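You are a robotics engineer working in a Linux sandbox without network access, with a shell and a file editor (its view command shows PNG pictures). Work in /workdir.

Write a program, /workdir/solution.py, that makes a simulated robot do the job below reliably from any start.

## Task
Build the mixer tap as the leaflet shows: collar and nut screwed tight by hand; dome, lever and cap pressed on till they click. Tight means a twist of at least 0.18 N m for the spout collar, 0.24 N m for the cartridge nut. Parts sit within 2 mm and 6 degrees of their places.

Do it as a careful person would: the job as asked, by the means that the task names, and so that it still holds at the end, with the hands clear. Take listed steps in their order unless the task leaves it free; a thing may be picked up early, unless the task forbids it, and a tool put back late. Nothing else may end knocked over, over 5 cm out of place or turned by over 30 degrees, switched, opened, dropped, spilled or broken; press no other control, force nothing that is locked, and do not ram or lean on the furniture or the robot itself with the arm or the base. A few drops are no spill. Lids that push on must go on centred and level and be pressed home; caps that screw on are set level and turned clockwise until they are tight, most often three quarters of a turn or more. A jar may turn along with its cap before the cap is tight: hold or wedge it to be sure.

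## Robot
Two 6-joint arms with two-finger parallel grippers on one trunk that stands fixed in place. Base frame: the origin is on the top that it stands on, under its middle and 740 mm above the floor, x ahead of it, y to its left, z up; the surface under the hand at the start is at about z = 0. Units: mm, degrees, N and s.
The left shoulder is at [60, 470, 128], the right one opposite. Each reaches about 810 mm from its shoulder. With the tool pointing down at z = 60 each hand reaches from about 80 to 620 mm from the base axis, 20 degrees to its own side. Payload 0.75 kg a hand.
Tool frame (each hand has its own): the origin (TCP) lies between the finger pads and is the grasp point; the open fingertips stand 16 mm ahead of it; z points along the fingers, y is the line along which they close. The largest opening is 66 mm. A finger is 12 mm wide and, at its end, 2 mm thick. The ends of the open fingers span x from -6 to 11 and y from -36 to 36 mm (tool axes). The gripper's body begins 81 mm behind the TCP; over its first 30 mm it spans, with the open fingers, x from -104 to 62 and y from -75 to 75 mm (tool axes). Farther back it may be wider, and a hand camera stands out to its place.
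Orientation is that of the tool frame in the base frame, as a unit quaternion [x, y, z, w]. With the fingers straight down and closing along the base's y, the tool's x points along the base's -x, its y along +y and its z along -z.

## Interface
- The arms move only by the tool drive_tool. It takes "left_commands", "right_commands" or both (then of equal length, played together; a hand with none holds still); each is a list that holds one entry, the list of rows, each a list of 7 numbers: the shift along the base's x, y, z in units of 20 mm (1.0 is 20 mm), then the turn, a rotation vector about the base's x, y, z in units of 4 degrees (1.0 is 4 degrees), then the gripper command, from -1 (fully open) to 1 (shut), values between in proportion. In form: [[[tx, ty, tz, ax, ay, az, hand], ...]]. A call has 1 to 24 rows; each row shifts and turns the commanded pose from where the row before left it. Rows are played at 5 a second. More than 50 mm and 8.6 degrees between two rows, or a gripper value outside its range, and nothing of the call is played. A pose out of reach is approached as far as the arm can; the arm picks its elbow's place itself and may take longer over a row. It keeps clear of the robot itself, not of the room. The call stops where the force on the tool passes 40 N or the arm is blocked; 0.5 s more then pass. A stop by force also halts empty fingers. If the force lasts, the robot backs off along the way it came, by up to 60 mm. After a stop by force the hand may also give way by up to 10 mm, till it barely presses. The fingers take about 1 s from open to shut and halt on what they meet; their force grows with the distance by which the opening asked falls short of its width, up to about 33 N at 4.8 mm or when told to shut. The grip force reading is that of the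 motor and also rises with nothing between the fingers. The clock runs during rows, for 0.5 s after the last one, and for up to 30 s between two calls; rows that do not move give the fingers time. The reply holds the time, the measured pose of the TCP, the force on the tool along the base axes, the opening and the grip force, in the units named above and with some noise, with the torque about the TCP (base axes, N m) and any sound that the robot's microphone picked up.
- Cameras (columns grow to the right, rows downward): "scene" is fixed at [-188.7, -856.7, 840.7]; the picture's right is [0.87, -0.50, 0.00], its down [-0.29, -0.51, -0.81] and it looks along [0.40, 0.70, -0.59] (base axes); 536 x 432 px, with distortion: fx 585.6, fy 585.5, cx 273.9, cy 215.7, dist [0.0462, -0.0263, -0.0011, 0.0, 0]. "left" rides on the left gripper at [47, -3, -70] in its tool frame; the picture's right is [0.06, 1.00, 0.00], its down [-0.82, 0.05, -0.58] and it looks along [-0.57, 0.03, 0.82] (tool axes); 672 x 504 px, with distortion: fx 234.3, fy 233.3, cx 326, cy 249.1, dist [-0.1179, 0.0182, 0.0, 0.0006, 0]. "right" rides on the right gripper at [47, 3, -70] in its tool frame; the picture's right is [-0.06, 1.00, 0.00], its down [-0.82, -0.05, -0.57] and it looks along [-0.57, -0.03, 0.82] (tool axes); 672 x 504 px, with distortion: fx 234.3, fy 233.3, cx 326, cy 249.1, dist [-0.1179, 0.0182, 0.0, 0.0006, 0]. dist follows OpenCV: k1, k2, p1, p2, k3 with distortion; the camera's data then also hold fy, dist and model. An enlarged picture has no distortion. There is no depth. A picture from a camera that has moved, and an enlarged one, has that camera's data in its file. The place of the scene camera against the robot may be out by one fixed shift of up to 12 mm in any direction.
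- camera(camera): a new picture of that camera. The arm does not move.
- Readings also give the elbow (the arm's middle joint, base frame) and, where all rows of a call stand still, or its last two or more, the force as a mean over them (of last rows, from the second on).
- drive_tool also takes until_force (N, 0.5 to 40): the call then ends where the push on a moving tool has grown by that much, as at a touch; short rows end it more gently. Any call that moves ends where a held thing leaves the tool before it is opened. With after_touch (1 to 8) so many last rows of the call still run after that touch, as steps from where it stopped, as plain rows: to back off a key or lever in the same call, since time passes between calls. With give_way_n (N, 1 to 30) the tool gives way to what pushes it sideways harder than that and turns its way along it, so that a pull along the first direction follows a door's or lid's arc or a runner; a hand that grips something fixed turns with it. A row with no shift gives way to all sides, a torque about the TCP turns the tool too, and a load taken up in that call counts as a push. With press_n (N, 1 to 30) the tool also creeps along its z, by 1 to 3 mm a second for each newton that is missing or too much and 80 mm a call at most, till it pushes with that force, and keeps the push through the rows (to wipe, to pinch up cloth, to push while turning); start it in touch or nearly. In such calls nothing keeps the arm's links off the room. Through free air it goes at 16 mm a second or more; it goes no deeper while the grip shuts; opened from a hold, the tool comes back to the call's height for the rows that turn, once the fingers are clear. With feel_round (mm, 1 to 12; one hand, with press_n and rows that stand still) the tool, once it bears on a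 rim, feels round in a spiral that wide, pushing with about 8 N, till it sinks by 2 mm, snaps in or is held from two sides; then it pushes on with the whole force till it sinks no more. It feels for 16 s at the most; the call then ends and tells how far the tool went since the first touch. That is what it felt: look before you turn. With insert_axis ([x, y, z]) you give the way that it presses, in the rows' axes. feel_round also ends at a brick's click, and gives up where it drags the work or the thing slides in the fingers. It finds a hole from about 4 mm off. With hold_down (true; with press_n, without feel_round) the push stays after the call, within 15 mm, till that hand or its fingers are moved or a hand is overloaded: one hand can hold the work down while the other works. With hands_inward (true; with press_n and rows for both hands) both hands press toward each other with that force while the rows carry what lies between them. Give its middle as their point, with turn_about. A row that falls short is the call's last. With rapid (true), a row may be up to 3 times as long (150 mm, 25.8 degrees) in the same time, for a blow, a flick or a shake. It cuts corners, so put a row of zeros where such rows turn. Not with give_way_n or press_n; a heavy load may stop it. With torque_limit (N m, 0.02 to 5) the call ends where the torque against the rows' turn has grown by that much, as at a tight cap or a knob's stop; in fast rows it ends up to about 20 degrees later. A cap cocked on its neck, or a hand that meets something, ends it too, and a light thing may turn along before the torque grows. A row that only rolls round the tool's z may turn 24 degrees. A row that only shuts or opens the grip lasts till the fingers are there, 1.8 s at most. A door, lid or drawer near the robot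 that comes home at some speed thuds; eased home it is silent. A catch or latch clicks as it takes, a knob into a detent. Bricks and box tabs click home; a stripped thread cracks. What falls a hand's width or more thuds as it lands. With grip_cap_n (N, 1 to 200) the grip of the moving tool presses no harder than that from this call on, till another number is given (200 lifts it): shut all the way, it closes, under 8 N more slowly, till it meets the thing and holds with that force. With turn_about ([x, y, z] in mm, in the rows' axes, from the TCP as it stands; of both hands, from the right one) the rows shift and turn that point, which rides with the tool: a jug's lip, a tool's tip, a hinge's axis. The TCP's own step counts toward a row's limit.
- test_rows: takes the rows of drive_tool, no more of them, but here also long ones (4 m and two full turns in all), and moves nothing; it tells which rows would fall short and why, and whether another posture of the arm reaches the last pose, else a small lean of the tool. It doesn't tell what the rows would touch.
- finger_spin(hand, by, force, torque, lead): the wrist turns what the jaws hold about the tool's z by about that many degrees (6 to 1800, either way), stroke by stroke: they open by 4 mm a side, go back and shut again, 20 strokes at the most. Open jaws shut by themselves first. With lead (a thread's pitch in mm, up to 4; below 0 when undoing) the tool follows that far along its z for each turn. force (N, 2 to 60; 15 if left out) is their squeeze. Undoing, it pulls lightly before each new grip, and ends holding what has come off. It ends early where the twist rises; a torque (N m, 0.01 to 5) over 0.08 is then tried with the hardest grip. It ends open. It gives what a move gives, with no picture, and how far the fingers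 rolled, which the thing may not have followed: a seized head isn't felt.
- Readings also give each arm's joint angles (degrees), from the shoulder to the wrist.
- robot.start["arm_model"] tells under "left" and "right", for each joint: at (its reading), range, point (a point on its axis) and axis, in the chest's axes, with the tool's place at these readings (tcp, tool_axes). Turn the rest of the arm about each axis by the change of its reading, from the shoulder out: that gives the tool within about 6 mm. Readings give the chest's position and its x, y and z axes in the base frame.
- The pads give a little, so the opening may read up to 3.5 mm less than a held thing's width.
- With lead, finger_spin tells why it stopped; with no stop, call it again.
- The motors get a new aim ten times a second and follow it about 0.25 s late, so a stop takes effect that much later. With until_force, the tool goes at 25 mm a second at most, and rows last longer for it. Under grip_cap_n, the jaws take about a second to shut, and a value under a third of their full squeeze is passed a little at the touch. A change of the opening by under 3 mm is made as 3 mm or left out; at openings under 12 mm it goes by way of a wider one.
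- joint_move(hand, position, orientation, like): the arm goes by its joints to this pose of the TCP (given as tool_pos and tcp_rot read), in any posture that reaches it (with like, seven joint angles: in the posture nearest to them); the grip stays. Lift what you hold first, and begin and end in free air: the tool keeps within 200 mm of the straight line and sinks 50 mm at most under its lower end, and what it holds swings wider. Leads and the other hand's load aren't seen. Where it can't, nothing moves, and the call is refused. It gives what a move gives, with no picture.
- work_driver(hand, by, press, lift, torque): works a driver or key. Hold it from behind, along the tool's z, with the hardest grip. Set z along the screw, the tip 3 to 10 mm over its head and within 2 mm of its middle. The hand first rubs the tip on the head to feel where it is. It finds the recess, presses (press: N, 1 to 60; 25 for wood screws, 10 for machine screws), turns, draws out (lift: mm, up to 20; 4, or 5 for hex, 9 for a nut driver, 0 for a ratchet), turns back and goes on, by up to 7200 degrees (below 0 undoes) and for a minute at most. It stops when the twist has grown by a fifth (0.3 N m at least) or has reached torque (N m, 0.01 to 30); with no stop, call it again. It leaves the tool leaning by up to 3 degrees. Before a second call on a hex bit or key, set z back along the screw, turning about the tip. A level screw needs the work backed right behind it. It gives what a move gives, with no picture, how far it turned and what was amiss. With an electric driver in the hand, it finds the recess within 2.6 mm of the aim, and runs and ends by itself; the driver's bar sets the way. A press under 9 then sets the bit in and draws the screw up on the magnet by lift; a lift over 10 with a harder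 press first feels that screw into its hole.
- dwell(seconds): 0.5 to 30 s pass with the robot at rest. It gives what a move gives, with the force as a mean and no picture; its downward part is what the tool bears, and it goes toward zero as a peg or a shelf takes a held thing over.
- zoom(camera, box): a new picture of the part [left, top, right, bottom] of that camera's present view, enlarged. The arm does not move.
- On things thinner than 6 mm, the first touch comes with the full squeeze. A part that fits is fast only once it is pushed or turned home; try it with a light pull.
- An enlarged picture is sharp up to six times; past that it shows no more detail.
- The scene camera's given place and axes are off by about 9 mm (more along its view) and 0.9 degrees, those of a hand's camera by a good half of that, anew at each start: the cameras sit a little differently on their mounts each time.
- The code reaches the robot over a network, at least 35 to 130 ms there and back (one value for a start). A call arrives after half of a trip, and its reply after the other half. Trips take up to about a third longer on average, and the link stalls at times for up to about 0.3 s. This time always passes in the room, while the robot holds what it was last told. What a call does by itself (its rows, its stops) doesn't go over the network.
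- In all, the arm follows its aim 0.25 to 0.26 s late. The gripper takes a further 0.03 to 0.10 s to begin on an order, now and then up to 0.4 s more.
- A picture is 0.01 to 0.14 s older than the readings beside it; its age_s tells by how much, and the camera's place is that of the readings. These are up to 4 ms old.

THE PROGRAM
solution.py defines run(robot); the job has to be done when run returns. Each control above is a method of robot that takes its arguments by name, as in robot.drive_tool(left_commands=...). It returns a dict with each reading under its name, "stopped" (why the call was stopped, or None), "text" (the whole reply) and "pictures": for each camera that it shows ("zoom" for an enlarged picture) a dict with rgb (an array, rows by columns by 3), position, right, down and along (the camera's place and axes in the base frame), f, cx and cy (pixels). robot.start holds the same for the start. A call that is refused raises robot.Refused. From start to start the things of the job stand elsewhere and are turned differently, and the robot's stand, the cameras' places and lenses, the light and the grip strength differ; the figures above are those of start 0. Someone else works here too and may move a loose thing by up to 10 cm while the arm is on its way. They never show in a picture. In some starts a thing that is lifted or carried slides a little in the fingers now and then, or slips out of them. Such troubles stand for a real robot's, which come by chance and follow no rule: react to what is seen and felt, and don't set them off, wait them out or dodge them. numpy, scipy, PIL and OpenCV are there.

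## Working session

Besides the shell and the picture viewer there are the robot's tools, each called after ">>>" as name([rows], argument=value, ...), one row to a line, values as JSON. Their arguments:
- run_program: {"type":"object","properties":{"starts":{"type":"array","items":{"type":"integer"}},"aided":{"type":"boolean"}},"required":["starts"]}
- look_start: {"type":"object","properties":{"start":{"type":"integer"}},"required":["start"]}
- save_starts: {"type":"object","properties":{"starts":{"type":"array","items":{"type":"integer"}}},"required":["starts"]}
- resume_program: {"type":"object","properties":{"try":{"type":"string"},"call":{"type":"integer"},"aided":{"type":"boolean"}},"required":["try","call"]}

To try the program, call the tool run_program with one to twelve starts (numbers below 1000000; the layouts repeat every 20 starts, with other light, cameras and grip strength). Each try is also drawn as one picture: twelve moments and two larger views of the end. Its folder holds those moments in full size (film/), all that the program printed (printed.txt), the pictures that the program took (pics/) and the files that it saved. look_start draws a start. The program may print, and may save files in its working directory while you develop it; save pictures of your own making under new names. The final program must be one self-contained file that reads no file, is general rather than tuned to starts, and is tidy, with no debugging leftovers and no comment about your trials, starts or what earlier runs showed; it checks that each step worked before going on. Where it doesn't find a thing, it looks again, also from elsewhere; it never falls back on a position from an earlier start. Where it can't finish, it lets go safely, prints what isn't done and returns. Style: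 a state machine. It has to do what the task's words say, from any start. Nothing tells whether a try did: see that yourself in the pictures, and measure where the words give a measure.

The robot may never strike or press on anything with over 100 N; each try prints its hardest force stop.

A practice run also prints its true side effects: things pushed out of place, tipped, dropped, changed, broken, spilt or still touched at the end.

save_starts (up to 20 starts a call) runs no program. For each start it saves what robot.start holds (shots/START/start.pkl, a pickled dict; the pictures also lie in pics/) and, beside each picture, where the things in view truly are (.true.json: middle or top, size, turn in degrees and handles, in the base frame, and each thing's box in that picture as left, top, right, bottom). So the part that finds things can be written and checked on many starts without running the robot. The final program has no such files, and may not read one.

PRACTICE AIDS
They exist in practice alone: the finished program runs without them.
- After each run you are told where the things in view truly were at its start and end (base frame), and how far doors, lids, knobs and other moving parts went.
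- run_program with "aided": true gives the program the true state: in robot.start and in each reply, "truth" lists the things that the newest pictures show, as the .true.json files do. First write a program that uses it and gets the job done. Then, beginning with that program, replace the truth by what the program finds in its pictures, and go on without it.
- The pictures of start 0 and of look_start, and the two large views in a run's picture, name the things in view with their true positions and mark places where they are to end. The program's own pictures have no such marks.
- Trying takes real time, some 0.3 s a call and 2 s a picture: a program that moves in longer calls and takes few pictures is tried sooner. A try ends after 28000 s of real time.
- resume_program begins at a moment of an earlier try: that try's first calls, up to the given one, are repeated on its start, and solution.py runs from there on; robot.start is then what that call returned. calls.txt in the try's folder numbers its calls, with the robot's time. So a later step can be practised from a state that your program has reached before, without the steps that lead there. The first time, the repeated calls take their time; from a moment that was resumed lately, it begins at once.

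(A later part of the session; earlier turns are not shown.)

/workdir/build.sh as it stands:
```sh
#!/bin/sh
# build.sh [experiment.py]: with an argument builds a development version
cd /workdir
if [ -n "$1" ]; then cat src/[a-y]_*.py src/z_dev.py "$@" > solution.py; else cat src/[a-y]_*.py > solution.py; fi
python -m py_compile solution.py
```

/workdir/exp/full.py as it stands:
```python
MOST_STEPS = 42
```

```bash
cd /workdir && cat src/j_handle.py src/h_parts.py src/z_dev.py
```

```text
# ---------------------------------------------------------------- choosing grasps and viewpoints

SETTING_LEANS = range(15, 56, 5)
ANY_LEANS = range(-135, 136, 10)
PAD_GRIP = 0.09     # N m about the jaws' line that the pads bear before a part pivots


def is_over_tap(T):
    return size(T[:2, 3]) < 15


def hand_yaw(T):
    return wrap(heading(T[:3, 1]) - 90)


def grasp_pose(T, height, yaw, lean):
    """The tool's pose that holds a part's round wall at a height, with the fingers leaning from its axis."""
    R = upright_to(T[:3, 2]) @ hand_axes(yaw, lean)
    return pose(carry(T, height * Z) - R @ PAD, R)


def approach_height(part, T, tool):
    """How far above a grasp the fingers are clear of the part's body."""
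    return carry(T, part.shape.hull)[:, 2].max() - carry(tool, PAD)[2] + 18


def strain(arm, T):
    """How awkward a pose of the tool is; infinite if the arm can't take it."""
    q = arm.posture(T)
    if q is None:
        return np.inf
    stretch = arm.chain.stretch(arm.chain.tool(q))
    return size([q[3] / 60, max(0, 50 - q[4]) / 20, max(0, q[4] - 95) / 20, q[5] / 90, max(0, stretch - 540) / 30]) ** 2


def crowding(T, opening, solids, least):
    """The cost of the hand's being near things; infinite if it is nearer than least."""
    room = clearance(carry(T, hand_points(opening)), solids)
    return (max(0, least + 5 - room) / 4) ** 2 if room > least else np.inf


def grasps(rig, part, T, leans):
    """The ways to take a part that lies at T, as cost, arm and tool's pose, the cheapest first."""
    around = rig.obstacles([part.name, "board", "table"])
    ground, own = rig.solids["board"] + rig.solids["table"], part.solids(T)
    rises = [rise for rise in (0, 1.7, 3.4, 5.1) if part.grip + rise < part.shape.high + 3]
    found = []
    for lean in leans:
        for yaw in heading(T[:3, 2]) + np.arange(0, 360, 5 if part.overhang else 15):
            tool = grasp_pose(T, part.grip, yaw, lean)
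            pivoting = (part.overhang * np.cross(T[:3, 0], Z) @ tool[:3, 1] / PAD_GRIP) ** 2
            if pivoting > 1:
                continue
            points = carry(tool, hand_points(part.opening))
            rise = next((rise for rise in rises if clearance(points + rise * Z, ground) > 1.5), None)
            if rise is None or tool[2, 2] > -0.5:
                continue
            tool = raised(tool, rise)
            above = approach_height(part, T, tool)
            cost = (between(tool[:3, 2], -Z) / 35) ** 2 + (between(tool[:3, 1], Z) - 90) ** 2 / 400 + rise / 4 + 4 * pivoting
            cost += max(crowding(raised(tool, share * above), part.opening, around + own, 1) for share in (0, 0.5, 1))
            if cost < np.inf and not is_over_tap(T):
                cost += min(6, max(crowding(raised(tool, up), 0, rig.tap_solids(), 8) for up in (70, 130)))
            for arm in rig.arms if cost < np.inf else ():
                if strain(arm, raised(tool, max(above, part.lift) + 15)) < np.inf:
                    found.append((cost + strain(arm, tool), arm, tool))
    return sorted((one for one in found if one[0] < np.inf), key=lambda one: one[0])


def setting_turn(arm, part, held):
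    """The cost and the best angle for setting on the tap a part that is held so in the tool."""
    rig = arm.rig
    solids = (rig.solids["slab"] + rig.solids["leaflet"] + [drum(min(18, part.width / 2 - 6), SLAB_TOP, COLUMN_TOP)]
              + [solid for other in rig.parts if other.mounted for solid in other.solids()[1:]])
    inward = bearing(arm, np.zeros(3)) - hand_yaw(inverse(held))
    turns = [] if part.has_bar else list(inward + np.arange(-45, 46, 15))
    options = []
    for turn in turns + [part.turn] * (part.turn is not None):
        tools = [part.at(height, turn) @ inverse(held) for height in (part.clear + 22, part.seat)]
        cost = sum(strain(arm, tool) + crowding(tool, part.width, solids, 0.5) for tool in tools) / 2
        amiss = 0 if part.turn is None else abs(wrap(turn - part.turn))
        options.append((cost + (amiss > 1) + amiss / 120, turn))
    return min(options)


def plan_grasp(rig, part, T):
    """The arm and the tool's pose to take a part with, so that it can go straight on the tap; else None."""
    least, best = np.inf, None
    for cost, arm, tool in grasps(rig, part, T, SETTING_LEANS):
        held = inverse(tool) @ T
        if cost < least - 0.5:
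            cost += setting_turn(arm, part, held)[0]
        if cost < least - 0.5:
            cost += min(4, max(setting_turn(arm, part, turned(held, sag * Y, PAD))[0] for sag in (-6, 6)) / 3)
        if cost < least - 0.5:
            least, best = cost, (arm, tool)
    return best


def resting_places(rig, arm, part, T):
    """Free places on the board for a part that lay at T, in which it lies handily for this arm."""
    axis, solids, places = T[:3, 2], rig.obstacles([part.name, "board", "table"]), []
    R, lying = T[:3, :3] if part.shape.extras else np.eye(3), tilt(T) > 45
    if lying:
        R = rot((90 - tilt(T)) * unit(np.cross(Z, axis))) @ T[:3, :3]
    for spot in level_grid(-120, 80, -320, 320, BOARD_TOP, 40).reshape(-1, 3):
        handy = bearing(arm, spot) + 180 - heading(axis) if lying else -heading(R[:, 0])
        for rank, off in enumerate((70, -70, 45, -45, 95, -95) if lying else (0, 25, -25, 50, -50)):
            place = pose(spot, rot((handy + off) * Z) @ R)
            place = raised(place, BOARD_TOP - carry(place, part.shape.skin)[:, 2].min())
            points = carry(place, part.shape.skin)
            room = min(clearance(points, solids), 25 + (BOARD_HALF - np.abs(points[:, :2])).min())
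            if room > 20:
                places.append((rank / 6 + abs(size(spot - arm.shoulder) - 420) / 80 + 60 / room, place))
    return [place for _, place in sorted(places, key=lambda one: one[0])]


def reached_places(arm, part, held, places):
    """Those of these places at which the arm can set down a part that it holds so."""
    solids = arm.rig.obstacles([part.name])
    for place in places:
        tool = place @ inverse(held)
        if (crowding(tool, part.opening, solids, 1) + crowding(raised(tool, 30), part.opening, solids, 14) < np.inf
                and strain(arm, tool) + strain(arm, raised(tool, 40)) < 8):
            yield place


def plan_shift(rig, part):
    """The arm and the tool's pose to take a part with, so that it can be laid down more handily; else None."""
    places = {arm: resting_places(rig, arm, part, part.T)[:120] for arm in rig.arms}
    for _, arm, tool in grasps(rig, part, part.T, ANY_LEANS)[:25]:
        if next(reached_places(arm, part, inverse(tool) @ part.T, places[arm]), None) is not None:
            return arm, tool
    return None


def viewpoint(arm, target, distance, lean=20, yaw=0):
    """A posture from which this hand's camera has the target in clear view; None if there is none."""
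    solids, options = arm.rig.obstacles() + arm.other.solids(), []
    for leaning in (10, 20, 30, 40, 50):
        for aside in (0, -30, 30, -60, 60):
            for farther in (0, 50, 100):
                T = arm.facing(target, distance + farther, bearing(arm, target) + aside, leaning)
                q = arm.posture(T)
                if q is not None and clearance(arm.outline(q), solids) > 20:
                    hidden = not unhidden((T @ arm.mount)[:3, 3], target, [s for s in solids if s.distance(target) > 8])
                    options.append((strain(arm, T) / 3 + abs(leaning - lean) / 15 + abs(aside - yaw) / 30
                                    + farther / 40 + 5 * hidden, q))
                    break
    return next((q for _, q in sorted(options, key=lambda option: option[0])[:6] if arm.route(q) is not None), None)


# ---------------------------------------------------------------- looking closely at a part

GOOD_FIT = 0.42


def close_views(arm, part, T, margin):
    """An enlarged picture of a part's body, and a whole one if it has a bar."""
    corners = margin * np.vstack([np.eye(3), -np.eye(3)])
    frame = (carry(T, part.shape.turned.skin)[::3, None] + corners).reshape(-1, 3)
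    return [arm.close_up(frame)] + ([arm.picture()] if part.has_bar else [])


def refit(part, views, T, screens=()):
    """The fit of a part that should be very near T."""
    shape = part.shape if part.has_bar else part.shape.turned
    return Fit(shape, views, T, (1.5, 1.5, 1.5, 3, 3, 2 if part.has_bar else 0.01), screens)


def fit_anew(part, views, T, screens=()):
    """The fit of a part that is only roughly at T."""
    fit = pinpoint(part.shape, views[:1], T, screens)
    if part.has_bar:
        return Fit(part.shape, views, swung(part.shape, fit.T, views[1:])[1], (0.7, 0.7, 0.7, 1.5, 1.5, 3), screens)
    return fit


def find_on_tap(arm, part, heights):
    """The best fit of a part on the tap's axis, tried at these heights, from new pictures."""
    rig = arm.rig
    screens = [solid for solid in rig.tap_solids() if solid not in rig.solids[part.name]]
    views = close_views(arm, part, part.at(np.mean(heights)), 10 + np.ptp(heights) / 2)
    fit = max((refit(part, views, part.at(height), screens) for height in heights), key=lambda one: one.score)
    if part.shape is CARTRIDGE:
        fit.T = keyed(fit.T, views[0])
    say('   on tap', part.name, round(fit.score, 2), fit.count, gap(fit.T, part.at(part.seat)))
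    return fit


def find_near(arm, part, T, screens):
    """The fit of a part that should be at T, from new pictures; it is sought more widely if it isn't."""
    views = close_views(arm, part, T, 12)
    fit = refit(part, views, T, screens)
    say('   refit', part.name, round(fit.score, 2), fit.count, gap(fit.T, T))
    if fit.score < GOOD_FIT + 0.05:
        fit = max(fit, fit_anew(part, views, T, screens), key=lambda one: one.score)
        say('   anew', round(fit.score, 2), fit.count, gap(fit.T, T))
    if part.shape is CARTRIDGE:
        fit.T = keyed(fit.T, views[0])
    return fit


# ---------------------------------------------------------------- the parts

def tube(inner, outer, bottom, top, chamfer):
    return [(inner + chamfer, bottom), (outer, bottom), (outer, top - chamfer), (outer - chamfer, top),
            (inner + chamfer, top), (inner, top - chamfer), (inner, bottom + chamfer)]


COLUMN = Shape([(0, 116), (0, 50), (29, 50), (29, 54), (26, 54), (26, 90), (22, 90), (22, 161.8), (20.8, 163),
                (19.2, 163), (18, 161.8), (18, 116)])
RING = Shape(tube(22.4, 26, 0, 5, 0.8))
SPOUT = Shape(tube(22.4, 26, 0, 48, 1.0),
              [rod(10.6, [-26, 0, 21.1], [-154, 0, 67]), drum(13.5, 46, 79.5).placed(pose(-159.7 * X)),
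               drum(10.5, 79.5, 83.5).placed(pose(-159.7 * X))])
COLLAR = Shape(tube(22.4, 26.1, 0, 14, 0.9))
CARTRIDGE = Shape([(0, 4.7), (17.5, 4.7), (17.5, 39), (12, 39), (12, 63.4), (0, 63.4)],
                  [box([-4.3, -4.3, 63.4], [4.3, 4.3, 87])])
NUT = Shape([(12.4, 0), (17.4, 0), (17.4, 11.3), (20.6, 11.3), (20.6, 21.2), (19.8, 22), (13.4, 22), (12.4, 21)])
DOME = Shape([(23.3, 0), (26, 0), (26, 12), (25.7, 14.1), (24.9, 16), (23.7, 17.7), (22, 18.9), (20.1, 19.7), (18, 20),
              (13.6, 20), (13.6, 17.4), (23.3, 17.4)])
LEVER = Shape([(0, 0), (19, 0), (19, 24.5), (17, 26.5), (4.8, 26.5), (3.8, 25.5), (3.8, 20), (0, 20)],
              [Solid(pose([-58.4, 0, 29], rot(12 * Y)), [44, 7.9, 3], False)])
CAP = Shape([(0, 0), (9.5, 0), (9.5, 7.9), (8, 9.4), (0, 9.4)])
NEST = Shape([(18.5, 4), (19, 4), (19, 12), (18.5, 12)], skip=[(19, 4), (19, 12)])


class Part:
    """A part, with what the leaflet says of it and where it is believed to be.

    heights are those of its own origin on the tap's axis: clear of the tap, where it meets the
    close fit, where the hand leaves it, and when it is home. Each of its holds, the best first, is
    the height on it where the pads go (grip), its width there and the opening to pass round it.
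    turn is the angle to set it at (None if that is free), lift the way up off its holder, stand the
    height of that holder, and overhang the moment of its weight about its y (N m).
    """

    def __init__(self, name, shape, heights, holds, turn=None, lift=20.0, stand=0.0, tint="grey",
                 overhang=0.0, twist=None, tip_gap=None):
        self.name, self.shape, self.holds = name, shape, holds
        self.grip, self.width, self.opening = holds[0]
        self.clear, self.entry, self.rest, self.seat = heights
        self.turn, self.lift, self.stand, self.tint, self.overhang = turn, lift, stand, tint, overhang
        self.twist, self.tip_gap = twist, tip_gap
        self.T, self.wound = None, 0.0
        self.mounted = self.fastened = self.done = False

    @property
    def has_bar(self):
        return self.shape in (SPOUT, LEVER)

    def solids(self, T=None):
        return [solid.placed(self.T if T is None else T) for solid in self.shape.solids]

    def at(self, height, turn=None):
        """Its pose on the tap's axis."""
        return pose(height * Z, rot(((self.turn or 0.0) if turn is None else turn) * Z))


def leaflet_parts():
    """The parts in the leaflet's order; twist is the torque asked of a thread, tip_gap the opening to press with.

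    The spout is set a little anticlockwise, since the collar takes it along at the end of its thread.
    """
    ring_holds = [(2.5, 52, 66), (2.5, 52, 59)]
    return [Part("lower slide ring", RING, (163, 163, 98, 91), ring_holds, stand=12),
            Part("spout", SPOUT, (163, 163, 96, 96), [(42.5, 52, 61)], turn=6, lift=62, overhang=0.25),
            Part("upper slide ring", RING, (163, 163, 151, 144), ring_holds, stand=12),
            Part("collar", COLLAR, (163, 163, 153, 149), [(9.5, 52, 66), (9.5, 52, 59)], twist=0.18),
            Part("cartridge", CARTRIDGE, (163, 159, 118, 114), [(60, 24, 40), (22, 35, 49), (58, 24, 32)],
                 turn=-90, stand=5, tint="blue"),
            Part("nut", NUT, (200.5, 177, 157, 153.3), [(19, 41, 57), (19, 41, 48)], tint="brass", twist=0.24),
            Part("dome", DOME, (200.5, 175, 164.5, 162.5), [(9.5, 52, 66), (9.5, 52, 59)], tip_gap=29),
            Part("lever", LEVER, (200.5, 200.5, 185, 183.2), [(14, 38, 54), (14, 38, 45)], turn=0, lift=35, tip_gap=12),
            Part("cap", CAP, (214.5, 214.5, 211.7, 210), [(6.5, 19, 35), (6.5, 19, 26)], stand=12, tip_gap=4)]


# ================================================================ development only
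import pickle, time, traceback, os, collections
np.set_printoptions(precision=2, suppress=True, linewidth=170)
LOG = open('log.txt', 'w')
def say(*a):
    print(*a, file=LOG, flush=True)
class Rec:
    def __init__(s, robot):
        s._r = robot; s.start = robot.start; s.Refused = robot.Refused; s.log = [('start', {}, s._lite(robot.start))]; s.n0 = 0
    def _lite(s, r):
        r = dict(r); r['pictures'] = {k: {a: b for a, b in p.items() if a != 'rgb'} for k, p in r.get('pictures', {}).items()}; return r
    def __getattr__(s, n):
        def f(**kw):
            r = getattr(s._r, n)(**kw); s.log.append((n, kw, s._lite(r)))
            t = [l for l in r['text'].split('\n') if l and not l.startswith(('left', 'right', 'chest', 'time_s', 'taken', 'truth'))]
            if t and n not in ('camera', 'zoom'): say('   #', s.n0 + len(s.log) - 1, n, ' | '.join(t)[:300])
            return r
        return f
VIEWS = {}
_old_view = Arm._view
def _new_view(self, picture):
    v = _old_view(self, picture); VIEWS[len(self.rig.robot.log) - 1] = dict(T=v.T, q=v.q, hand=self.hand, tool=v.T @ inverse(self.mount), opening=float(self.reads('opening')), held=self.held, white=self.white); return v
Arm._view = _new_view
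NAMES = {'lower slide ring': 'slide ring', 'upper slide ring': 'slide ring', 'spout': 'tap spout', 'collar': 'spout collar', 'cartridge': 'tap cartridge', 'nut': 'cartridge nut', 'dome': 'dome cover', 'lever': 'tap lever', 'cap': 'lever cap'}
def truth(rig, name):
    for n, kw, r in rig.robot.log[::-1]:
        t = [t for t in r.get('truth') or [] if t['name'] == name]
        if t: return t
def say_part(job, T):
    rig, p = job.rig, job.part; ts, b = truth(rig, NAMES[p.name]), truth(rig, 'tap body'); x = ''
    if ts and b:
        R = rot((b[0]['yaw'] + 90) * Z); c = carry(T, p.shape.middle - {'cap': 2.7, 'cartridge': 2.35}.get(p.name, 0) * Z); f = lambda t: R.T @ (np.array(t['centre']) - [*b[0]['centre'][:2], 0]) - c
        t = min(ts, key=lambda t: size(f(t))); x = f"truth d {f(t).round(1)} tilt {t['tilt']} yaw {wrap(t['yaw'] - b[0]['yaw'] - 90 * (p.name == 'cartridge'))}"
    say('   part', T[:3, 3], 'tilt', round(tilt(T), 1), 'yaw', round(heading(T[:3, 0]), 1), x, 'open', job.arm.reads('opening'))
def lag(arm):
    return arm.chain.joints(arm.aim, arm.q) - arm.q
T0 = time.time(); RESUME = None; STOP = lambda job, state: False
def say_state(job, state):
    rig = job.rig; n = rig.robot.n0 + len(rig.robot.log) - 1
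    say('STATE', state.__name__, job.part.name, job.arm.hand, 'call', n, 't', rig.reading['time_s'], 'real', round(time.time() - T0))
    if state.__name__ not in ('choose', 'fasten', 'survey'): checkpoint(job, state, n)
    if STOP(job, state): raise KeyboardInterrupt
def checkpoint(job, state, n):
    rig = job.rig
    if not os.path.exists('ck_start.pkl'): pickle.dump((rig.start, rig.slab.image, rig.slab.known), open('ck_start.pkl', 'wb'))
    CK[n, state.__name__] = pickle.dumps(dict(solids={k: [(s.T, s.half, s.is_round) for s in v] for k, v in rig.solids.items()}, snaps=rig.snaps,
             arms=[{k: v for k, v in a.__dict__.items() if k not in ('rig', 'chain')} for a in rig.arms],
             parts=[{k: v for k, v in p.__dict__.items() if k in ('T', 'mounted', 'done', 'fastened', 'wound')} for p in rig.parts], reading=rig.robot._lite(rig.reading),
             job={k: v for k, v in job.__dict__.items() if k not in ('rig', 'arm', 'part', 'ruled_out')}, arm=rig.arms.index(job.arm), part=rig.parts.index(job.part)))
    pickle.dump(CK, open('ck.pkl', 'wb'))
CK = {}
def restore(robot, run, n, name=None):
    cks = pickle.load(open(f'/workdir/runs/{run}/ck.pkl', 'rb')); key = [k for k in cks if k[0] == n and name in (None, k[1])][0]; d = pickle.loads(cks[key])
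    now = robot.start; robot.start, *slab = pickle.load(open(f'/workdir/runs/{run}/ck_start.pkl', 'rb')); job = Job(robot); rig = job.rig; robot.n0 = n
    rig.reading = now if 'left_tool_pos' in now else d['reading']; rig.snaps = d['snaps']
    rig.slab.image, rig.slab.known = slab; rig.solids = {k: [Solid(*s) for s in v] for k, v in d['solids'].items()}
    for a, s in zip(rig.arms, d['arms']): a.__dict__.update(s)
    for p, s in zip(rig.parts, d['parts']): p.__dict__.update(s)
    job.__dict__.update(d['job']); job.arm, job.part = rig.arms[d['arm']], rig.parts[d['part']]
    return job, getattr(job, key[1])
def main(job, state): job.run(state)
def run(robot):
    robot = Rec(robot)
    if RESUME: job, state = restore(robot, *RESUME)
    else: job = Job(robot); state = job.survey
    try: main(job, state)
    except KeyboardInterrupt: pass
    except Exception: print(traceback.format_exc()[-400:]); say(traceback.format_exc())
    finally:
        pickle.dump(robot.log, open('log.pkl', 'wb')); pickle.dump(dict(views=VIEWS), open('state.pkl', 'wb')); say('real', round(time.time() - T0), 'cpu', round(time.process_time()))
```

```bash
cd /workdir && export OMP_NUM_THREADS=1 OPENBLAS_NUM_THREADS=1 && cat dry.py && (timeout 500 python dry.py 0 5 > /tmp/d1.txt 2>&1 & timeout 500 python dry.py 17 11 > /tmp/d2.txt 2>&1; wait; tail -20 /tmp/d1.txt /tmp/d2.txt)
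```

```text
"""dev: kinematic dry run of the whole job on a layout; perception is faked from runs 027/028"""
import os
os.chdir('/tmp'); exec(open('/workdir/data.py').read()); exec(open('/workdir/src/z_dev.py').read()); os.chdir('/workdir')
class Dry:
    class Refused(Exception): pass
    def __init__(s,start): s.start=start; s.log=[('',{},{})]; s.time=0; s.n0=0
    def drive_tool(s,**kw):
        rig=s.job.rig; s.r=dict(rig.reading); s.r['stopped']=None; s.r['text']=''
        for arm in rig.arms:
            rows=kw.get(arm.hand+'_commands')
            if rows:
                s.time+=len(rows[0])/5+.5; q=arm.q; c=arm.chain.joints(arm.aim,q); c=wrap(c+[0,0,0,180,-2*c[4],180] if c[4]<0 else c)
                for _ in range(4): q=q+c-arm.command(q)
                T=arm.chain.tool(q); h=arm.hand; j=np.zeros(7); j[JOINTS]=q
                s.r[h+'_joint angles']=list(j); s.r[h+'_tool_pos']=list(T[:3,3]); s.r[h+'_opening']=arm.jaws or s.job.part.width-1
                if arm.jaws==s.job.part.tip_gap: s.r['text']='snap'
        s.r['time_s']=round(s.time); s.log.append(('',{},{})); return s.r
class F:
    def __init__(s,shape,views,guess,*a,**k): s.T=guess; s.score=.6; s.count=100
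def pic(arm,*a): return None
Fit=F; Arm.picture=pic; Arm.close_up=pic; checkpoint=lambda *a:None; follow_tap=lambda *a:pose(); truth=lambda *a:0; keyed=lambda T,v:T; fit_anew=lambda part,views,T,s=():F(0,0,T); say_part=lambda *a:None
def _t(s,stroke): s.turn_to(-stroke,12); out.append(f'half{s.half} w{s.part.wound:.0f}'); return True
Winder.tighten=_t
_fot=find_on_tap
def find_on_tap(arm,part,h):
    f=_fot(arm,part,h)
    if part.shape is CARTRIDGE and not getattr(part,'k',0): f.T=part.T if abs(wrap(heading(part.T[:3,0])+90))>2 else f.T; part.k=1
    return f
_k=Winder.key
def _key(s):
    try: _k(s)
    except Setback as e: out.append(str(e)[:8]+str(round(heading(s.part.T[:3,0]))))
Winder.key=_key
_rv=Job.review
def review(s):
    r=_rv(s); sp=s.rig.parts[1]; sp.T=sp.at(96,-7); straighten(s.arm,sp); out.append('straightened'); return r
Job.review=review
_ov=overview
def overview(rig,sw):
    v=_ov(rig,sw); out.append(f'views{len(v)}'); return v
def say(*a):
    t=' '.join(map(str,a))
    if VERB: print(t)
    if a[0]=='   plan': out.append(f'{job.part.name[:4]} {a[1][0]}{a[3]}/{a[5]}'+(f'^{a[7][2]-job.part.grip:.0f}' if a[7][2]-job.part.grip>.1 else ''))
    if a[0]=='   setting': out.append(f'c{a[1]}')
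    if a[0]=='   place': out.append(f'LAY{a[1][:2].round()}')
VERB=sys.argv[1]=='-v'
for s in map(int,sys.argv[1+VERB:]):
    L=layout(s); prep(L); d=pickle.load(open(L['dir']+'/ck_seen.pkl','rb')); robot=Dry(d['start']); job=robot.job=Job(robot); rig=job.rig; rig.reading=d['reading']; out=[]; t0=time.time()
    rig.solids={k:[Solid(*x) for x in v] for k,v in d['solids'].items()}
    for a,x in zip(rig.arms,d['arms']): a.__dict__.update(x); a.sure_of_aim=True
    def find_parts(rig,*a):
        rig.solids['leaflet']=[find_leaflet(L['over'])]; c=pickle.load(open(f'/tmp/cand{s}.pkl','rb')); P=pickle.load(open(f'/tmp/pin{s}.pkl','rb'))
        rig.solids['nest']=[box([-56,-186,0],[-4,-134,24])]
        for p in rig.parts:
            T=P.get(p.name,c[p.name][1]); t=thing(L,p.name)[0]
            if p.shape is RING or p.shape is CAP: T=pose([*T[:2,3],24.5])
            if p.name=='spout': T=pose([120,T[1,3],12.6],rot(-1.7*Y))
            if p.name=='lever' or p.name=='cartridge' and tilt(T)<20: T=T@pose(R=rot(wrap(t['yaw']+90*(p.name=='lever')-heading(T[:3,0]))*Z))
            rig.note(p,T)
    if os.environ.get("DBG"): exec(open(os.environ["DBG"]).read()); continue
    job.run(job.scan); print(s,f'{robot.time:.0f}s cpu{time.time()-t0:.0f}',' '.join(out),flush=True)tail: option used in invalid context -- 2
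```

```bash
cd /workdir && cat /tmp/d1.txt /tmp/d2.txt | cut -c1-500
```

```text
The tap is built.
0 779s cpu121 views10 lowe l15/25 c0.0 spou l-95/30 c0.7 uppe l15/25 c0.0 coll l2/25 c0.1 half58 w1112 cart r123/39 c0.3 nut r2/26 c0.2 half58 w1112 dome r60/23 c0.1 leve r30/28 c0.5 cap r-15/25 c0.2 straightened
The tap is built.
5 832s cpu112 views10 lowe l15/35 c0.2 spou l-80/40 c0.4 uppe l15/35 c0.1 coll r123/15 c0.0 half58 w1112 cart r2/14 cinf LAY[  80. -320.] cart r-123/50 c2.5 nut r39/16 c0.2 half58 w1112 dome r52/13 c0.1 leve r25/18 c0.5 cap r45/15 c0.3 straightened
The tap is built.
17 817s cpu110 views10 lowe l-90/35 c0.2 spou l-80/40 c0.4 uppe l-105/35 c0.1 coll r120/18 c0.0 half58 w1112 cart r-5/34 cinf LAY[  80. -320.] cart r-123/35 c3.7 nut r39/16 c0.2 half58 w1112 dome r44/13 c0.1 leve r21/18 c0.4 cap r30/15 c0.2 straightened
The tap is built.
11 771s cpu117 views10 lowe l-75/25 c0.1 spou l-80/30 c0.2 uppe l-90/25 c0.1 coll l-104/25 c0.1 half58 w1112 cart r73/28 c0.3 nut r13/26 c0.1 half58 w1112 dome r39/27 c0.0 leve r-40/38 c2.4 cap r-15/25 c0.1 straightened
```

```bash
cd /workdir && ./build.sh exp/full.py && cp -r src src_032 && wc -l solution.py
```

```text
2314 solution.py
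```

>>> run_program(starts=[101,103,104,105,106,109,114,115,116,117,118,128], aided=true)

```text
start 101: the program ran to its end; ended at 1218 s after 615 calls; force stops 0; side effects: none; picture: runs/032_start101/film.png
truly, at the start (base frame, mm): slide ring middle [470.0, 255.0, 27.0], turned 180.0 degrees; tap spout middle [416.0, 155.0, 52.0], turned -90.0 degrees; slide ring middle [380.0, 255.0, 27.0], turned 180.0 degrees; tap cartridge middle [495.0, -1.0, 54.0], turned -107.0 degrees; spout collar middle [275.0, 241.0, 19.0], turned 136.0 degrees; cartridge nut middle [513.0, -136.0, 23.0], turned -76.0 degrees; dome cover middle [520.0, -211.0, 22.0], turned 83.0 degrees; tap lever middle [447.0, -275.0, 32.0], turned -90.0 degrees; lever cap middle [330.0, -265.0, 26.0], turned -90.0 degrees; tap body middle [370.0, -15.0, 87.0], turned -90.0 degrees; tap parts board middle [370.0, -15.0, 31.0], turned -90.0 degrees; mixer tap leaflet middle [684.0, 42.0, 133.0], turned -86.0 degrees
truly, at the end (base frame, mm): slide ring middle [368.0, -19.0, 93.0], turned -179.0 degrees; tap spout middle [293.0, -20.0, 136.0], turned -90.0 degrees; slide ring middle [367.0, -20.0, 146.0], turned 94.0 degrees; tap cartridge middle [367.0, -20.0, 157.0], turned -92.0 degrees; spout collar middle [368.0, -20.0, 156.0], turned -180.0 degrees; cartridge nut middle [368.0, -20.0, 164.0], turned -77.0 degrees; dome cover middle [368.0, -20.0, 173.0], turned 93.0 degrees; tap lever middle [325.0, -19.0, 204.0], turned -92.0 degrees; lever cap middle [367.0, -20.0, 212.0], turned -128.0 degrees; tap body middle [368.0, -20.0, 87.0], turned -91.0 degrees; tap parts board middle [370.0, -15.0, 31.0], turned -90.0 degrees; orange t-shirt middle [672.0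, -434.0, 44.0], its own corners (two of the hem, then the upper outer ends) [[680.0, -527.0, 3.0], [654.0, -423.0, 2.0], [801.0, -514.0, 12.0], [613.0, -502.0, 1.0]], the middle of its top edge [704.0, -323.0, 5.0], 12% lying open
The tap is built.

start 103: the program ran to its end; ended at 1245 s after 641 calls; force stops 0; side effects: none; picture: runs/032_start103/film.png
truly, at the start (base frame, mm): slide ring middle [470.0, 205.0, 27.0], turned 180.0 degrees; tap spout middle [416.0, 105.0, 52.0], turned -90.0 degrees; slide ring middle [380.0, 205.0, 27.0], turned 180.0 degrees; tap cartridge middle [516.0, -15.0, 54.0], turned 54.0 degrees; spout collar middle [260.0, 177.0, 19.0], turned -70.0 degrees; cartridge nut middle [420.0, -225.0, 23.0], turned -90.0 degrees; dome cover middle [535.0, -211.0, 21.0], turned 164.0 degrees; tap lever middle [447.0, -325.0, 32.0], turned -90.0 degrees; lever cap middle [330.0, -315.0, 26.0], turned -90.0 degrees; tap body middle [370.0, -65.0, 87.0], turned -90.0 degrees; tap parts board middle [370.0, -65.0, 31.0], turned -90.0 degrees; mixer tap leaflet middle [680.0, -92.0, 133.0], turned -91.0 degrees
truly, at the end (base frame, mm): slide ring middle [361.0, -73.0, 93.0], turned 105.0 degrees; tap spout middle [287.0, -71.0, 136.0], turned -92.0 degrees; slide ring middle [360.0, -73.0, 146.0], turned 65.0 degrees; tap cartridge middle [361.0, -73.0, 157.0], turned -93.0 degrees; spout collar middle [361.0, -73.0, 156.0], turned -95.0 degrees; dome cover middle [361.0, -73.0, 173.0], turned -140.0 degrees; tap lever middle [319.0, -71.0, 204.0], turned -93.0 degrees; lever cap middle [361.0, -73.0, 212.0], turned -82.0 degrees; tap body middle [361.0, -73.0, 87.0], turned -92.0 degrees; tap parts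 board middle [369.0, -65.0, 31.0], turned -90.0 degrees; orange t-shirt middle [672.0, -483.0, 44.0], its own corners (two of the hem, then the upper outer ends) [[680.0, -577.0, 3.0], [654.0, -473.0, 2.0], [801.0, -564.0, 12.0], [613.0, -552.0, 1.0]], the middle of its top edge [704.0, -373.0, 5.0], 12% lying open
spout, insert: it has caught at the rim
The tap is built.

start 104: the program ran to its end; ended at 1771 s after 905 calls; force stops 10, the hardest at 44 N; side effects: none; picture: runs/032_start104/film.png
truly, at the start (base frame, mm): slide ring middle [470.0, 255.0, 27.0], turned 180.0 degrees; tap spout middle [416.0, 155.0, 52.0], turned -90.0 degrees; slide ring middle [380.0, 255.0, 27.0], turned 180.0 degrees; tap cartridge middle [340.0, -175.0, 56.0], turned -90.0 degrees; spout collar middle [195.0, 209.0, 15.0], turned -99.0 degrees; cartridge nut middle [420.0, -175.0, 23.0], turned -90.0 degrees; dome cover middle [512.0, -4.0, 22.0], turned 78.0 degrees; tap lever middle [447.0, -275.0, 32.0], turned -90.0 degrees; lever cap middle [330.0, -265.0, 26.0], turned -90.0 degrees; tap body middle [370.0, -15.0, 87.0], turned -90.0 degrees; tap parts board middle [370.0, -15.0, 31.0], turned -90.0 degrees; mixer tap leaflet middle [658.0, 11.0, 133.0], turned -89.0 degrees
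truly, at the end (base frame, mm): tap spout middle [295.0, -24.0, 136.0], turned -82.0 degrees; slide ring middle [368.0, -13.0, 146.0], turned 31.0 degrees; spout collar middle [369.0, -13.0, 156.0], turned 4.0 degrees; dome cover middle [369.0, -13.0, 173.0], turned 107.0 degrees; tap lever middle [326.0, -12.0, 204.0], turned -92.0 degrees; lever cap middle [368.0, -10.0, 217.0], turned 69.0 degrees; tap body middle [369.0, -13.0, 87.0], turned -90.0 degrees; tap parts board middle [370.0, -15.0, 31.0], turned -90.0 degrees; orange t-shirt middle [672.0, -434.0, 44.0], its own corners (two of the hem, then the upper outer ends) [[680.0, -527.0, 3.0], [654.0, -423.0, 2.0], [801.0, -514.0, 12.0], [613.0, -502.0, 1.0]], the middle of its top edge [704.0, -323.0, 5.0], 12% lying open
upper slide ring, bring: the left arm stopped: stopped in row 11 (left hand): the held thing left the tool; the commanded pose is now the measured one
cap, bring: the right arm stopped: stopped in row 13 (right hand): the held thing left the tool; the commanded pose is now the measured one
cap, choose: it was not found
Not done: cap, the spout's direction

start 105: the program ran to its end; ended at 1668 s after 790 calls; force stops 0; side effects: none; picture: runs/032_start105/film.png
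truly, at the start (base frame, mm): slide ring middle [470.0, 205.0, 27.0], turned 180.0 degrees; tap spout middle [416.0, 105.0, 52.0], turned -90.0 degrees; slide ring middle [380.0, 205.0, 27.0], turned 180.0 degrees; tap cartridge middle [596.0, -263.0, 17.0], turned 91.0 degrees; spout collar middle [170.0, 71.0, 7.0], turned -57.0 degrees; cartridge nut middle [510.0, -129.0, 23.0], turned -177.0 degrees; dome cover middle [399.0, -193.0, 22.0], turned -83.0 degrees; tap lever middle [447.0, -325.0, 32.0], turned -90.0 degrees; lever cap middle [330.0, -315.0, 26.0], turned -90.0 degrees; tap body middle [370.0, -65.0, 87.0], turned -90.0 degrees; tap parts board middle [370.0, -65.0, 31.0], turned -90.0 degrees; mixer tap leaflet middle [694.0, 30.0, 133.0], turned -96.0 degrees
truly, at the end (base frame, mm): slide ring middle [364.0, -69.0, 93.0], turned 104.0 degrees; tap spout middle [290.0, -68.0, 136.0], turned -91.0 degrees; slide ring middle [364.0, -69.0, 146.0], turned 90.0 degrees; spout collar middle [364.0, -69.0, 156.0], turned -135.0 degrees; dome cover middle [364.0, -69.0, 173.0], turned -97.0 degrees; tap lever middle [322.0, -68.0, 204.0], turned -92.0 degrees; lever cap middle [364.0, -69.0, 212.0], turned -90.0 degrees; tap body middle [364.0, -69.0, 87.0], turned -91.0 degrees; tap parts board middle [369.0, -65.0, 31.0], turned -90.0 degrees
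cartridge, bring: the right arm stopped: stopped in row 7 (right hand): the held thing left the tool; the commanded pose is now the measured one
cartridge, key: its pins do not find their holes
dome, grasp: it no longer lies as it did
dome, grasp: it no longer lies as it did
dome, examine: it is not where it was seen
dome, examine: it is not where it was seen
The tap is built.

start 106: the program ran to its end; ended at 1412 s after 695 calls; force stops 0; side effects: none; picture: runs/032_start106/film.png
truly, at the start (base frame, mm): slide ring middle [470.0, 255.0, 27.0], turned 180.0 degrees; tap spout middle [416.0, 155.0, 52.0], turned -90.0 degrees; slide ring middle [380.0, 255.0, 27.0], turned 180.0 degrees; tap cartridge middle [340.0, -175.0, 56.0], turned -90.0 degrees; spout collar middle [199.0, 218.0, 15.0], turned 134.0 degrees; cartridge nut middle [523.0, -108.0, 23.0], turned -40.0 degrees; dome cover middle [432.0, -190.0, 22.0], turned 135.0 degrees; tap lever middle [447.0, -275.0, 32.0], turned -90.0 degrees; lever cap middle [330.0, -265.0, 26.0], turned -90.0 degrees; tap body middle [370.0, -15.0, 87.0], turned -90.0 degrees; tap parts board middle [370.0, -15.0, 31.0], turned -90.0 degrees; mixer tap leaflet middle [670.0, 0.0, 133.0], turned -89.0 degrees
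truly, at the end (base frame, mm): slide ring middle [370.0, -16.0, 93.0], turned 102.0 degrees; tap spout middle [295.0, -15.0, 136.0], turned -91.0 degrees; slide ring middle [368.0, -16.0, 146.0], turned 66.0 degrees; tap cartridge middle [369.0, -16.0, 157.0], turned -91.0 degrees; spout collar middle [369.0, -16.0, 156.0], turned -117.0 degrees; cartridge nut middle [369.0, -16.0, 164.0], turned -23.0 degrees; dome cover middle [369.0, -16.0, 173.0], turned 177.0 degrees; tap lever middle [327.0, -16.0, 204.0], turned -90.0 degrees; lever cap middle [369.0, -16.0, 212.0], turned -17.0 degrees; tap body middle [369.0, -16.0, 87.0], turned -91.0 degrees; tap parts board middle [370.0, -15.0, 31.0], turned -90.0 degrees; orange t-shirt middle [672.0, -434.0, 44.0], its own corners (two of the hem, then the upper outer ends) [[680.0, -527.0, 3.0], [654.0, -423.0, 2.0], [801.0, -514.0, 12.0], [613.0, -502.0, 1.0]], the middle of its top edge [704.0, -323.0, 5.0], 12% lying open
dome, grasp: the fingers did not close on it
dome, examine: it is not where it was seen
lever, insert: it has caught at the rim
The tap is built.

start 109: the program ran to its end; ended at 1251 s after 635 calls; force stops 0; side effects: none; picture: runs/032_start109/film.png
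truly, at the start (base frame, mm): slide ring middle [470.0, 255.0, 27.0], turned 180.0 degrees; tap spout middle [416.0, 155.0, 52.0], turned -90.0 degrees; slide ring middle [380.0, 255.0, 27.0], turned 180.0 degrees; tap cartridge middle [416.0, -213.0, 54.0], turned 84.0 degrees; spout collar middle [199.0, 205.0, 15.0], turned -14.0 degrees; cartridge nut middle [519.0, -67.0, 23.0], turned -35.0 degrees; dome cover middle [485.0, -207.0, 22.0], turned 47.0 degrees; tap lever middle [447.0, -275.0, 32.0], turned -90.0 degrees; lever cap middle [330.0, -265.0, 26.0], turned -90.0 degrees; tap body middle [370.0, -15.0, 87.0], turned -90.0 degrees; tap parts board middle [370.0, -15.0, 31.0], turned -90.0 degrees; mixer tap leaflet middle [682.0, -1.0, 133.0], turned -93.0 degrees
truly, at the end (base frame, mm): slide ring middle [368.0, -16.0, 93.0], turned 102.0 degrees; tap spout middle [293.0, -17.0, 136.0], turned -89.0 degrees; slide ring middle [367.0, -17.0, 146.0], turned 90.0 degrees; tap cartridge middle [367.0, -17.0, 157.0], turned -90.0 degrees; spout collar middle [368.0, -16.0, 156.0], turned 91.0 degrees; cartridge nut middle [368.0, -16.0, 164.0], turned -26.0 degrees; dome cover middle [368.0, -16.0, 173.0], turned 107.0 degrees; tap lever middle [325.0, -16.0, 204.0], turned -90.0 degrees; lever cap middle [367.0, -17.0, 212.0], turned -19.0 degrees; tap body middle [368.0, -16.0, 87.0], turned -90.0 degrees; tap parts board middle [369.0, -15.0, 31.0], turned -90.0 degrees; orange t-shirt middle [672.0, -434.0, 44.0], its own corners (two of the hem, then the upper outer ends) [[680.0, -527.0, 3.0], [654.0, -423.0, 2.0], [801.0, -514.0, 12.0], [613.0, -502.0, 1.0]], the middle of its top edge [704.0, -323.0, 5.0], 12% lying open
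lever, insert: it has caught at the rim
lever, insert: it has caught at the rim
The tap is built.

start 114: the program ran to its end; ended at 1247 s after 603 calls; force stops 0; side effects: none; picture: runs/032_start114/film.png
truly, at the start (base frame, mm): slide ring middle [470.0, 255.0, 27.0], turned 180.0 degrees; tap spout middle [416.0, 155.0, 52.0], turned -90.0 degrees; slide ring middle [380.0, 255.0, 27.0], turned 180.0 degrees; tap cartridge middle [499.0, 88.0, 54.0], turned -98.0 degrees; spout collar middle [174.0, 159.0, 7.0], turned -50.0 degrees; cartridge nut middle [385.0, -174.0, 23.0], turned -97.0 degrees; dome cover middle [460.0, -156.0, 22.0], turned -123.0 degrees; tap lever middle [447.0, -275.0, 31.0], turned -90.0 degrees; lever cap middle [330.0, -265.0, 26.0], turned -90.0 degrees; tap body middle [370.0, -15.0, 87.0], turned -90.0 degrees; tap parts board middle [370.0, -15.0, 31.0], turned -90.0 degrees; mixer tap leaflet middle [680.0, 62.0, 133.0], turned -87.0 degrees
truly, at the end (base frame, mm): slide ring middle [370.0, -14.0, 93.0], turned 113.0 degrees; tap spout middle [296.0, -15.0, 136.0], turned -90.0 degrees; slide ring middle [369.0, -14.0, 146.0], turned 90.0 degrees; tap cartridge middle [370.0, -14.0, 157.0], turned -90.0 degrees; spout collar middle [370.0, -14.0, 156.0], turned -98.0 degrees; dome cover middle [370.0, -14.0, 173.0], turned -105.0 degrees; tap lever middle [328.0, -14.0, 204.0], turned -91.0 degrees; lever cap middle [370.0, -14.0, 212.0], turned -23.0 degrees; tap body middle [370.0, -14.0, 87.0], turned -91.0 degrees; tap parts board middle [370.0, -15.0, 31.0], turned -90.0 degrees; orange t-shirt middle [672.0, -434.0, 44.0], its own corners (two of the hem, then the upper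 outer ends) [[680.0, -527.0, 3.0], [654.0, -423.0, 2.0], [801.0, -514.0, 12.0], [613.0, -502.0, 1.0]], the middle of its top edge [704.0, -323.0, 5.0], 12% lying open
The tap is built.

start 115: the program ran to its end; ended at 825 s after 363 calls; force stops 0; side effects: none; picture: runs/032_start115/film.png
truly, at the start (base frame, mm): slide ring middle [470.0, 255.0, 27.0], turned 180.0 degrees; tap spout middle [416.0, 155.0, 52.0], turned -90.0 degrees; slide ring middle [380.0, 255.0, 27.0], turned 180.0 degrees; tap cartridge middle [509.0, -184.0, 54.0], turned -164.0 degrees; spout collar middle [225.0, 136.0, 19.0], turned -166.0 degrees; cartridge nut middle [406.0, -202.0, 23.0], turned -19.0 degrees; dome cover middle [509.0, -40.0, 22.0], turned -121.0 degrees; tap lever middle [447.0, -275.0, 32.0], turned -90.0 degrees; lever cap middle [330.0, -265.0, 26.0], turned -90.0 degrees; tap body middle [370.0, -15.0, 87.0], turned -90.0 degrees; tap parts board middle [370.0, -15.0, 31.0], turned -90.0 degrees; mixer tap leaflet middle [671.0, 13.0, 133.0], turned -90.0 degrees
truly, at the end (base frame, mm): slide ring middle [368.0, -17.0, 93.0], turned 176.0 degrees; tap spout middle [293.0, -18.0, 136.0], turned -89.0 degrees; slide ring middle [367.0, -17.0, 146.0], turned -179.0 degrees; tap cartridge middle [251.0, -174.0, 30.0], turned 18.0 degrees; spout collar middle [367.0, -17.0, 156.0], turned 178.0 degrees; cartridge nut middle [406.0, -202.0, 23.0], turned -18.0 degrees; dome cover middle [509.0, -40.0, 22.0], turned -121.0 degrees; tap lever middle [447.0, -275.0, 32.0], turned -90.0 degrees; lever cap middle [330.0, -265.0, 26.0], turned -90.0 degrees; tap body middle [367.0, -17.0, 87.0], turned -91.0 degrees; tap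 parts board middle [370.0, -15.0, 31.0], turned -90.0 degrees; orange t-shirt middle [672.0, -434.0, 44.0], its own corners (two of the hem, then the upper outer ends) [[680.0, -527.0, 3.0], [654.0, -423.0, 2.0], [801.0, -514.0, 12.0], [613.0, -502.0, 1.0]], the middle of its top edge [704.0, -323.0, 5.0], 12% lying open
cartridge, bring: the right arm stopped: stopped in row 7 (right hand): the held thing left the tool; the commanded pose is now the measured one
cartridge, lay_down: the right arm can't reach along its way
cartridge, lay_down: there is no place to lay it down
cartridge, lay_down: there is no place to lay it down
cartridge, lay_down: the right arm can't reach along its way
cartridge, lay_down: there is no place to lay it down
cartridge, lay_down: there is no place to lay it down
cartridge, lay_down: there is no place to lay it down
cartridge, lay_down: there is no place to lay it down
cartridge, lay_down: there is no place to lay it down
cartridge, lay_down: there is no place to lay it down
cartridge, lay_down: there is no place to lay it down
Not done: cartridge, nut, dome, lever, cap, the spout's direction

start 116: the program ran to its end; ended at 1302 s after 648 calls; force stops 0; side effects: none; picture: runs/032_start116/film.png
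truly, at the start (base frame, mm): slide ring middle [470.0, 255.0, 27.0], turned 180.0 degrees; tap spout middle [416.0, 155.0, 52.0], turned -90.0 degrees; slide ring middle [380.0, 255.0, 27.0], turned 180.0 degrees; tap cartridge middle [523.0, -182.0, 53.0], turned -78.0 degrees; spout collar middle [270.0, 193.0, 19.0], turned 12.0 degrees; cartridge nut middle [514.0, -107.0, 23.0], turned 21.0 degrees; dome cover middle [449.0, -200.0, 22.0], turned 159.0 degrees; tap lever middle [447.0, -275.0, 32.0], turned -90.0 degrees; lever cap middle [330.0, -265.0, 26.0], turned -90.0 degrees; tap body middle [370.0, -15.0, 87.0], turned -90.0 degrees; tap parts board middle [370.0, -15.0, 31.0], turned -90.0 degrees; mixer tap leaflet middle [672.0, 17.0, 133.0], turned -88.0 degrees
truly, at the end (base frame, mm): slide ring middle [366.0, -19.0, 93.0], turned -180.0 degrees; tap spout middle [292.0, -19.0, 136.0], turned -90.0 degrees; slide ring middle [365.0, -19.0, 146.0], turned 67.0 degrees; tap cartridge middle [366.0, -20.0, 157.0], turned -91.0 degrees; spout collar middle [366.0, -20.0, 156.0], turned 72.0 degrees; cartridge nut middle [366.0, -20.0, 164.0], turned 31.0 degrees; dome cover middle [366.0, -20.0, 173.0], turned 161.0 degrees; tap lever middle [324.0, -19.0, 204.0], turned -91.0 degrees; lever cap middle [366.0, -20.0, 212.0], turned -129.0 degrees; tap body middle [366.0, -20.0, 87.0], turned -91.0 degrees; tap parts board middle [370.0, -15.0, 31.0], turned -90.0 degrees; orange t-shirt middle [672.0, -434.0, 44.0], its own corners (two of the hem, then the upper outer ends) [[680.0, -527.0, 3.0], [654.0, -423.0, 2.0], [801.0, -514.0, 12.0], [613.0, -502.0, 1.0]], the middle of its top edge [704.0, -323.0, 5.0], 12% lying open
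lever, insert: the hand does not settle over the tap
The tap is built.

start 117: the program ran to its end; ended at 1457 s after 711 calls; force stops 0; side effects: none; picture: runs/032_start117/film.png
truly, at the start (base frame, mm): slide ring middle [470.0, 205.0, 27.0], turned 180.0 degrees; tap spout middle [416.0, 105.0, 52.0], turned -90.0 degrees; slide ring middle [380.0, 205.0, 27.0], turned 180.0 degrees; tap cartridge middle [619.0, -202.0, 18.0], turned 85.0 degrees; spout collar middle [186.0, 125.0, 13.0], turned -111.0 degrees; cartridge nut middle [413.0, -270.0, 23.0], turned 174.0 degrees; dome cover middle [508.0, -120.0, 22.0], turned -14.0 degrees; tap lever middle [447.0, -325.0, 32.0], turned -90.0 degrees; lever cap middle [330.0, -315.0, 26.0], turned -90.0 degrees; tap body middle [370.0, -65.0, 87.0], turned -90.0 degrees; tap parts board middle [370.0, -65.0, 31.0], turned -90.0 degrees; mixer tap leaflet middle [683.0, 50.0, 133.0], turned -85.0 degrees
truly, at the end (base frame, mm): slide ring middle [367.0, -69.0, 93.0], turned -153.0 degrees; tap spout middle [292.0, -67.0, 136.0], turned -92.0 degrees; slide ring middle [366.0, -68.0, 146.0], turned 173.0 degrees; tap cartridge middle [366.0, -69.0, 157.0], turned -90.0 degrees; spout collar middle [367.0, -68.0, 156.0], turned -179.0 degrees; cartridge nut middle [367.0, -68.0, 164.0], turned 164.0 degrees; dome cover middle [367.0, -68.0, 173.0], turned 6.0 degrees; tap lever middle [324.0, -69.0, 204.0], turned -90.0 degrees; lever cap middle [366.0, -69.0, 212.0], turned -72.0 degrees; tap body middle [367.0, -68.0, 87.0], turned -91.0 degrees; tap parts board middle [370.0, -65.0, 31.0], turned -90.0 degrees; orange t-shirt middle [672.0, -484.0, 44.0], its own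 corners (two of the hem, then the upper outer ends) [[680.0, -577.0, 3.0], [654.0, -473.0, 2.0], [801.0, -564.0, 12.0], [613.0, -552.0, 1.0]], the middle of its top edge [704.0, -373.0, 5.0], 12% lying open
collar, bring: the right arm stopped: stopped in row 8 (right hand): the held thing left the tool; the commanded pose is now the measured one
cartridge, key: its pins do not find their holes
The tap is built.

start 118: the program ran to its end; ended at 1493 s after 812 calls; force stops 0; side effects: none; picture: runs/032_start118/film.png
truly, at the start (base frame, mm): slide ring middle [470.0, 255.0, 27.0], turned 180.0 degrees; tap spout middle [416.0, 155.0, 52.0], turned -90.0 degrees; slide ring middle [380.0, 255.0, 27.0], turned 180.0 degrees; tap cartridge middle [345.0, -213.0, 54.0], turned 178.0 degrees; spout collar middle [259.0, 189.0, 19.0], turned 28.0 degrees; cartridge nut middle [396.0, -147.0, 23.0], turned -14.0 degrees; dome cover middle [524.0, -125.0, 22.0], turned -147.0 degrees; tap lever middle [447.0, -275.0, 32.0], turned -90.0 degrees; lever cap middle [330.0, -265.0, 26.0], turned -90.0 degrees; tap body middle [370.0, -15.0, 87.0], turned -90.0 degrees; tap parts board middle [370.0, -15.0, 31.0], turned -90.0 degrees; mixer tap leaflet middle [691.0, -2.0, 133.0], turned -91.0 degrees
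truly, at the end (base frame, mm): slide ring middle [375.0, -7.0, 93.0], turned -164.0 degrees; tap spout middle [300.0, -7.0, 136.0], turned -90.0 degrees; slide ring middle [374.0, -7.0, 146.0], turned 67.0 degrees; tap cartridge middle [375.0, -7.0, 157.0], turned -87.0 degrees; spout collar middle [375.0, -7.0, 156.0], turned 85.0 degrees; cartridge nut middle [375.0, -7.0, 164.0], turned -49.0 degrees; dome cover middle [375.0, -7.0, 173.0], turned -133.0 degrees; tap lever middle [321.0, 136.0, 43.0], turned 160.0 degrees; lever cap middle [330.0, -264.0, 26.0], turned -90.0 degrees; tap body middle [375.0, -7.0, 87.0], turned -91.0 degrees; tap parts board middle [370.0, -14.0, 31.0], turned -90.0 degrees; orange t-shirt middle [672.0, -434.0, 44.0], its own corners (two of the hem, then the upper outer ends) [[680.0, -527.0, 3.0], [654.0, -423.0, 2.0], [801.0, -514.0, 12.0], [613.0, -502.0, 1.0]], the middle of its top edge [704.0, -323.0, 5.0], 12% lying open
lever, insert: it has caught at the rim
lever, insert: it has caught at the rim
lever, insert: it has caught at the rim
lever, insert: it has caught at the rim
lever, insert: it has caught at the rim
lever, insert: it has caught at the rim
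lever, insert: it has caught at the rim
lever, insert: it has caught at the rim
lever, insert: it has caught at the rim
lever, insert: it has caught at the rim
lever, insert: it has caught at the rim
lever, insert: it has caught at the rim
Not done: lever, cap, the spout's direction

start 128: the program ran to its end; ended at 1344 s after 651 calls; force stops 0; side effects: none; picture: runs/032_start128/film.png
truly, at the start (base frame, mm): slide ring middle [470.0, 255.0, 27.0], turned 180.0 degrees; tap spout middle [416.0, 155.0, 52.0], turned -90.0 degrees; slide ring middle [380.0, 255.0, 27.0], turned 180.0 degrees; tap cartridge middle [551.0, 23.0, 17.0], turned 5.0 degrees; spout collar middle [187.0, 201.0, 13.0], turned 60.0 degrees; cartridge nut middle [383.0, -160.0, 23.0], turned 69.0 degrees; dome cover middle [524.0, -124.0, 22.0], turned -78.0 degrees; tap lever middle [447.0, -275.0, 32.0], turned -90.0 degrees; lever cap middle [330.0, -265.0, 26.0], turned -90.0 degrees; tap body middle [370.0, -15.0, 87.0], turned -90.0 degrees; tap parts board middle [370.0, -15.0, 31.0], turned -90.0 degrees; mixer tap leaflet middle [690.0, -15.0, 133.0], turned -90.0 degrees
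truly, at the end (base frame, mm): slide ring middle [371.0, -11.0, 93.0], turned 108.0 degrees; tap spout middle [296.0, -11.0, 136.0], turned -90.0 degrees; slide ring middle [370.0, -11.0, 146.0], turned 90.0 degrees; tap cartridge middle [370.0, -11.0, 157.0], turned -90.0 degrees; spout collar middle [371.0, -11.0, 156.0], turned 167.0 degrees; cartridge nut middle [371.0, -11.0, 164.0], turned 99.0 degrees; dome cover middle [371.0, -11.0, 173.0], turned -46.0 degrees; tap lever middle [328.0, -11.0, 204.0], turned -90.0 degrees; lever cap middle [370.0, -11.0, 212.0], turned -25.0 degrees; tap body middle [371.0, -11.0, 87.0], turned -90.0 degrees; tap parts board middle [370.0, -14.0, 31.0], turned -90.0 degrees; orange t-shirt middle [672.0, -434.0, 44.0], its own corners (two of the hem, then the upper outer ends) [[680.0, -527.0, 3.0], [654.0, -423.0, 2.0], [801.0, -514.0, 12.0], [613.0, -502.0, 1.0]], the middle of its top edge [704.0, -323.0, 5.0], 12% lying open
The tap is built.
```

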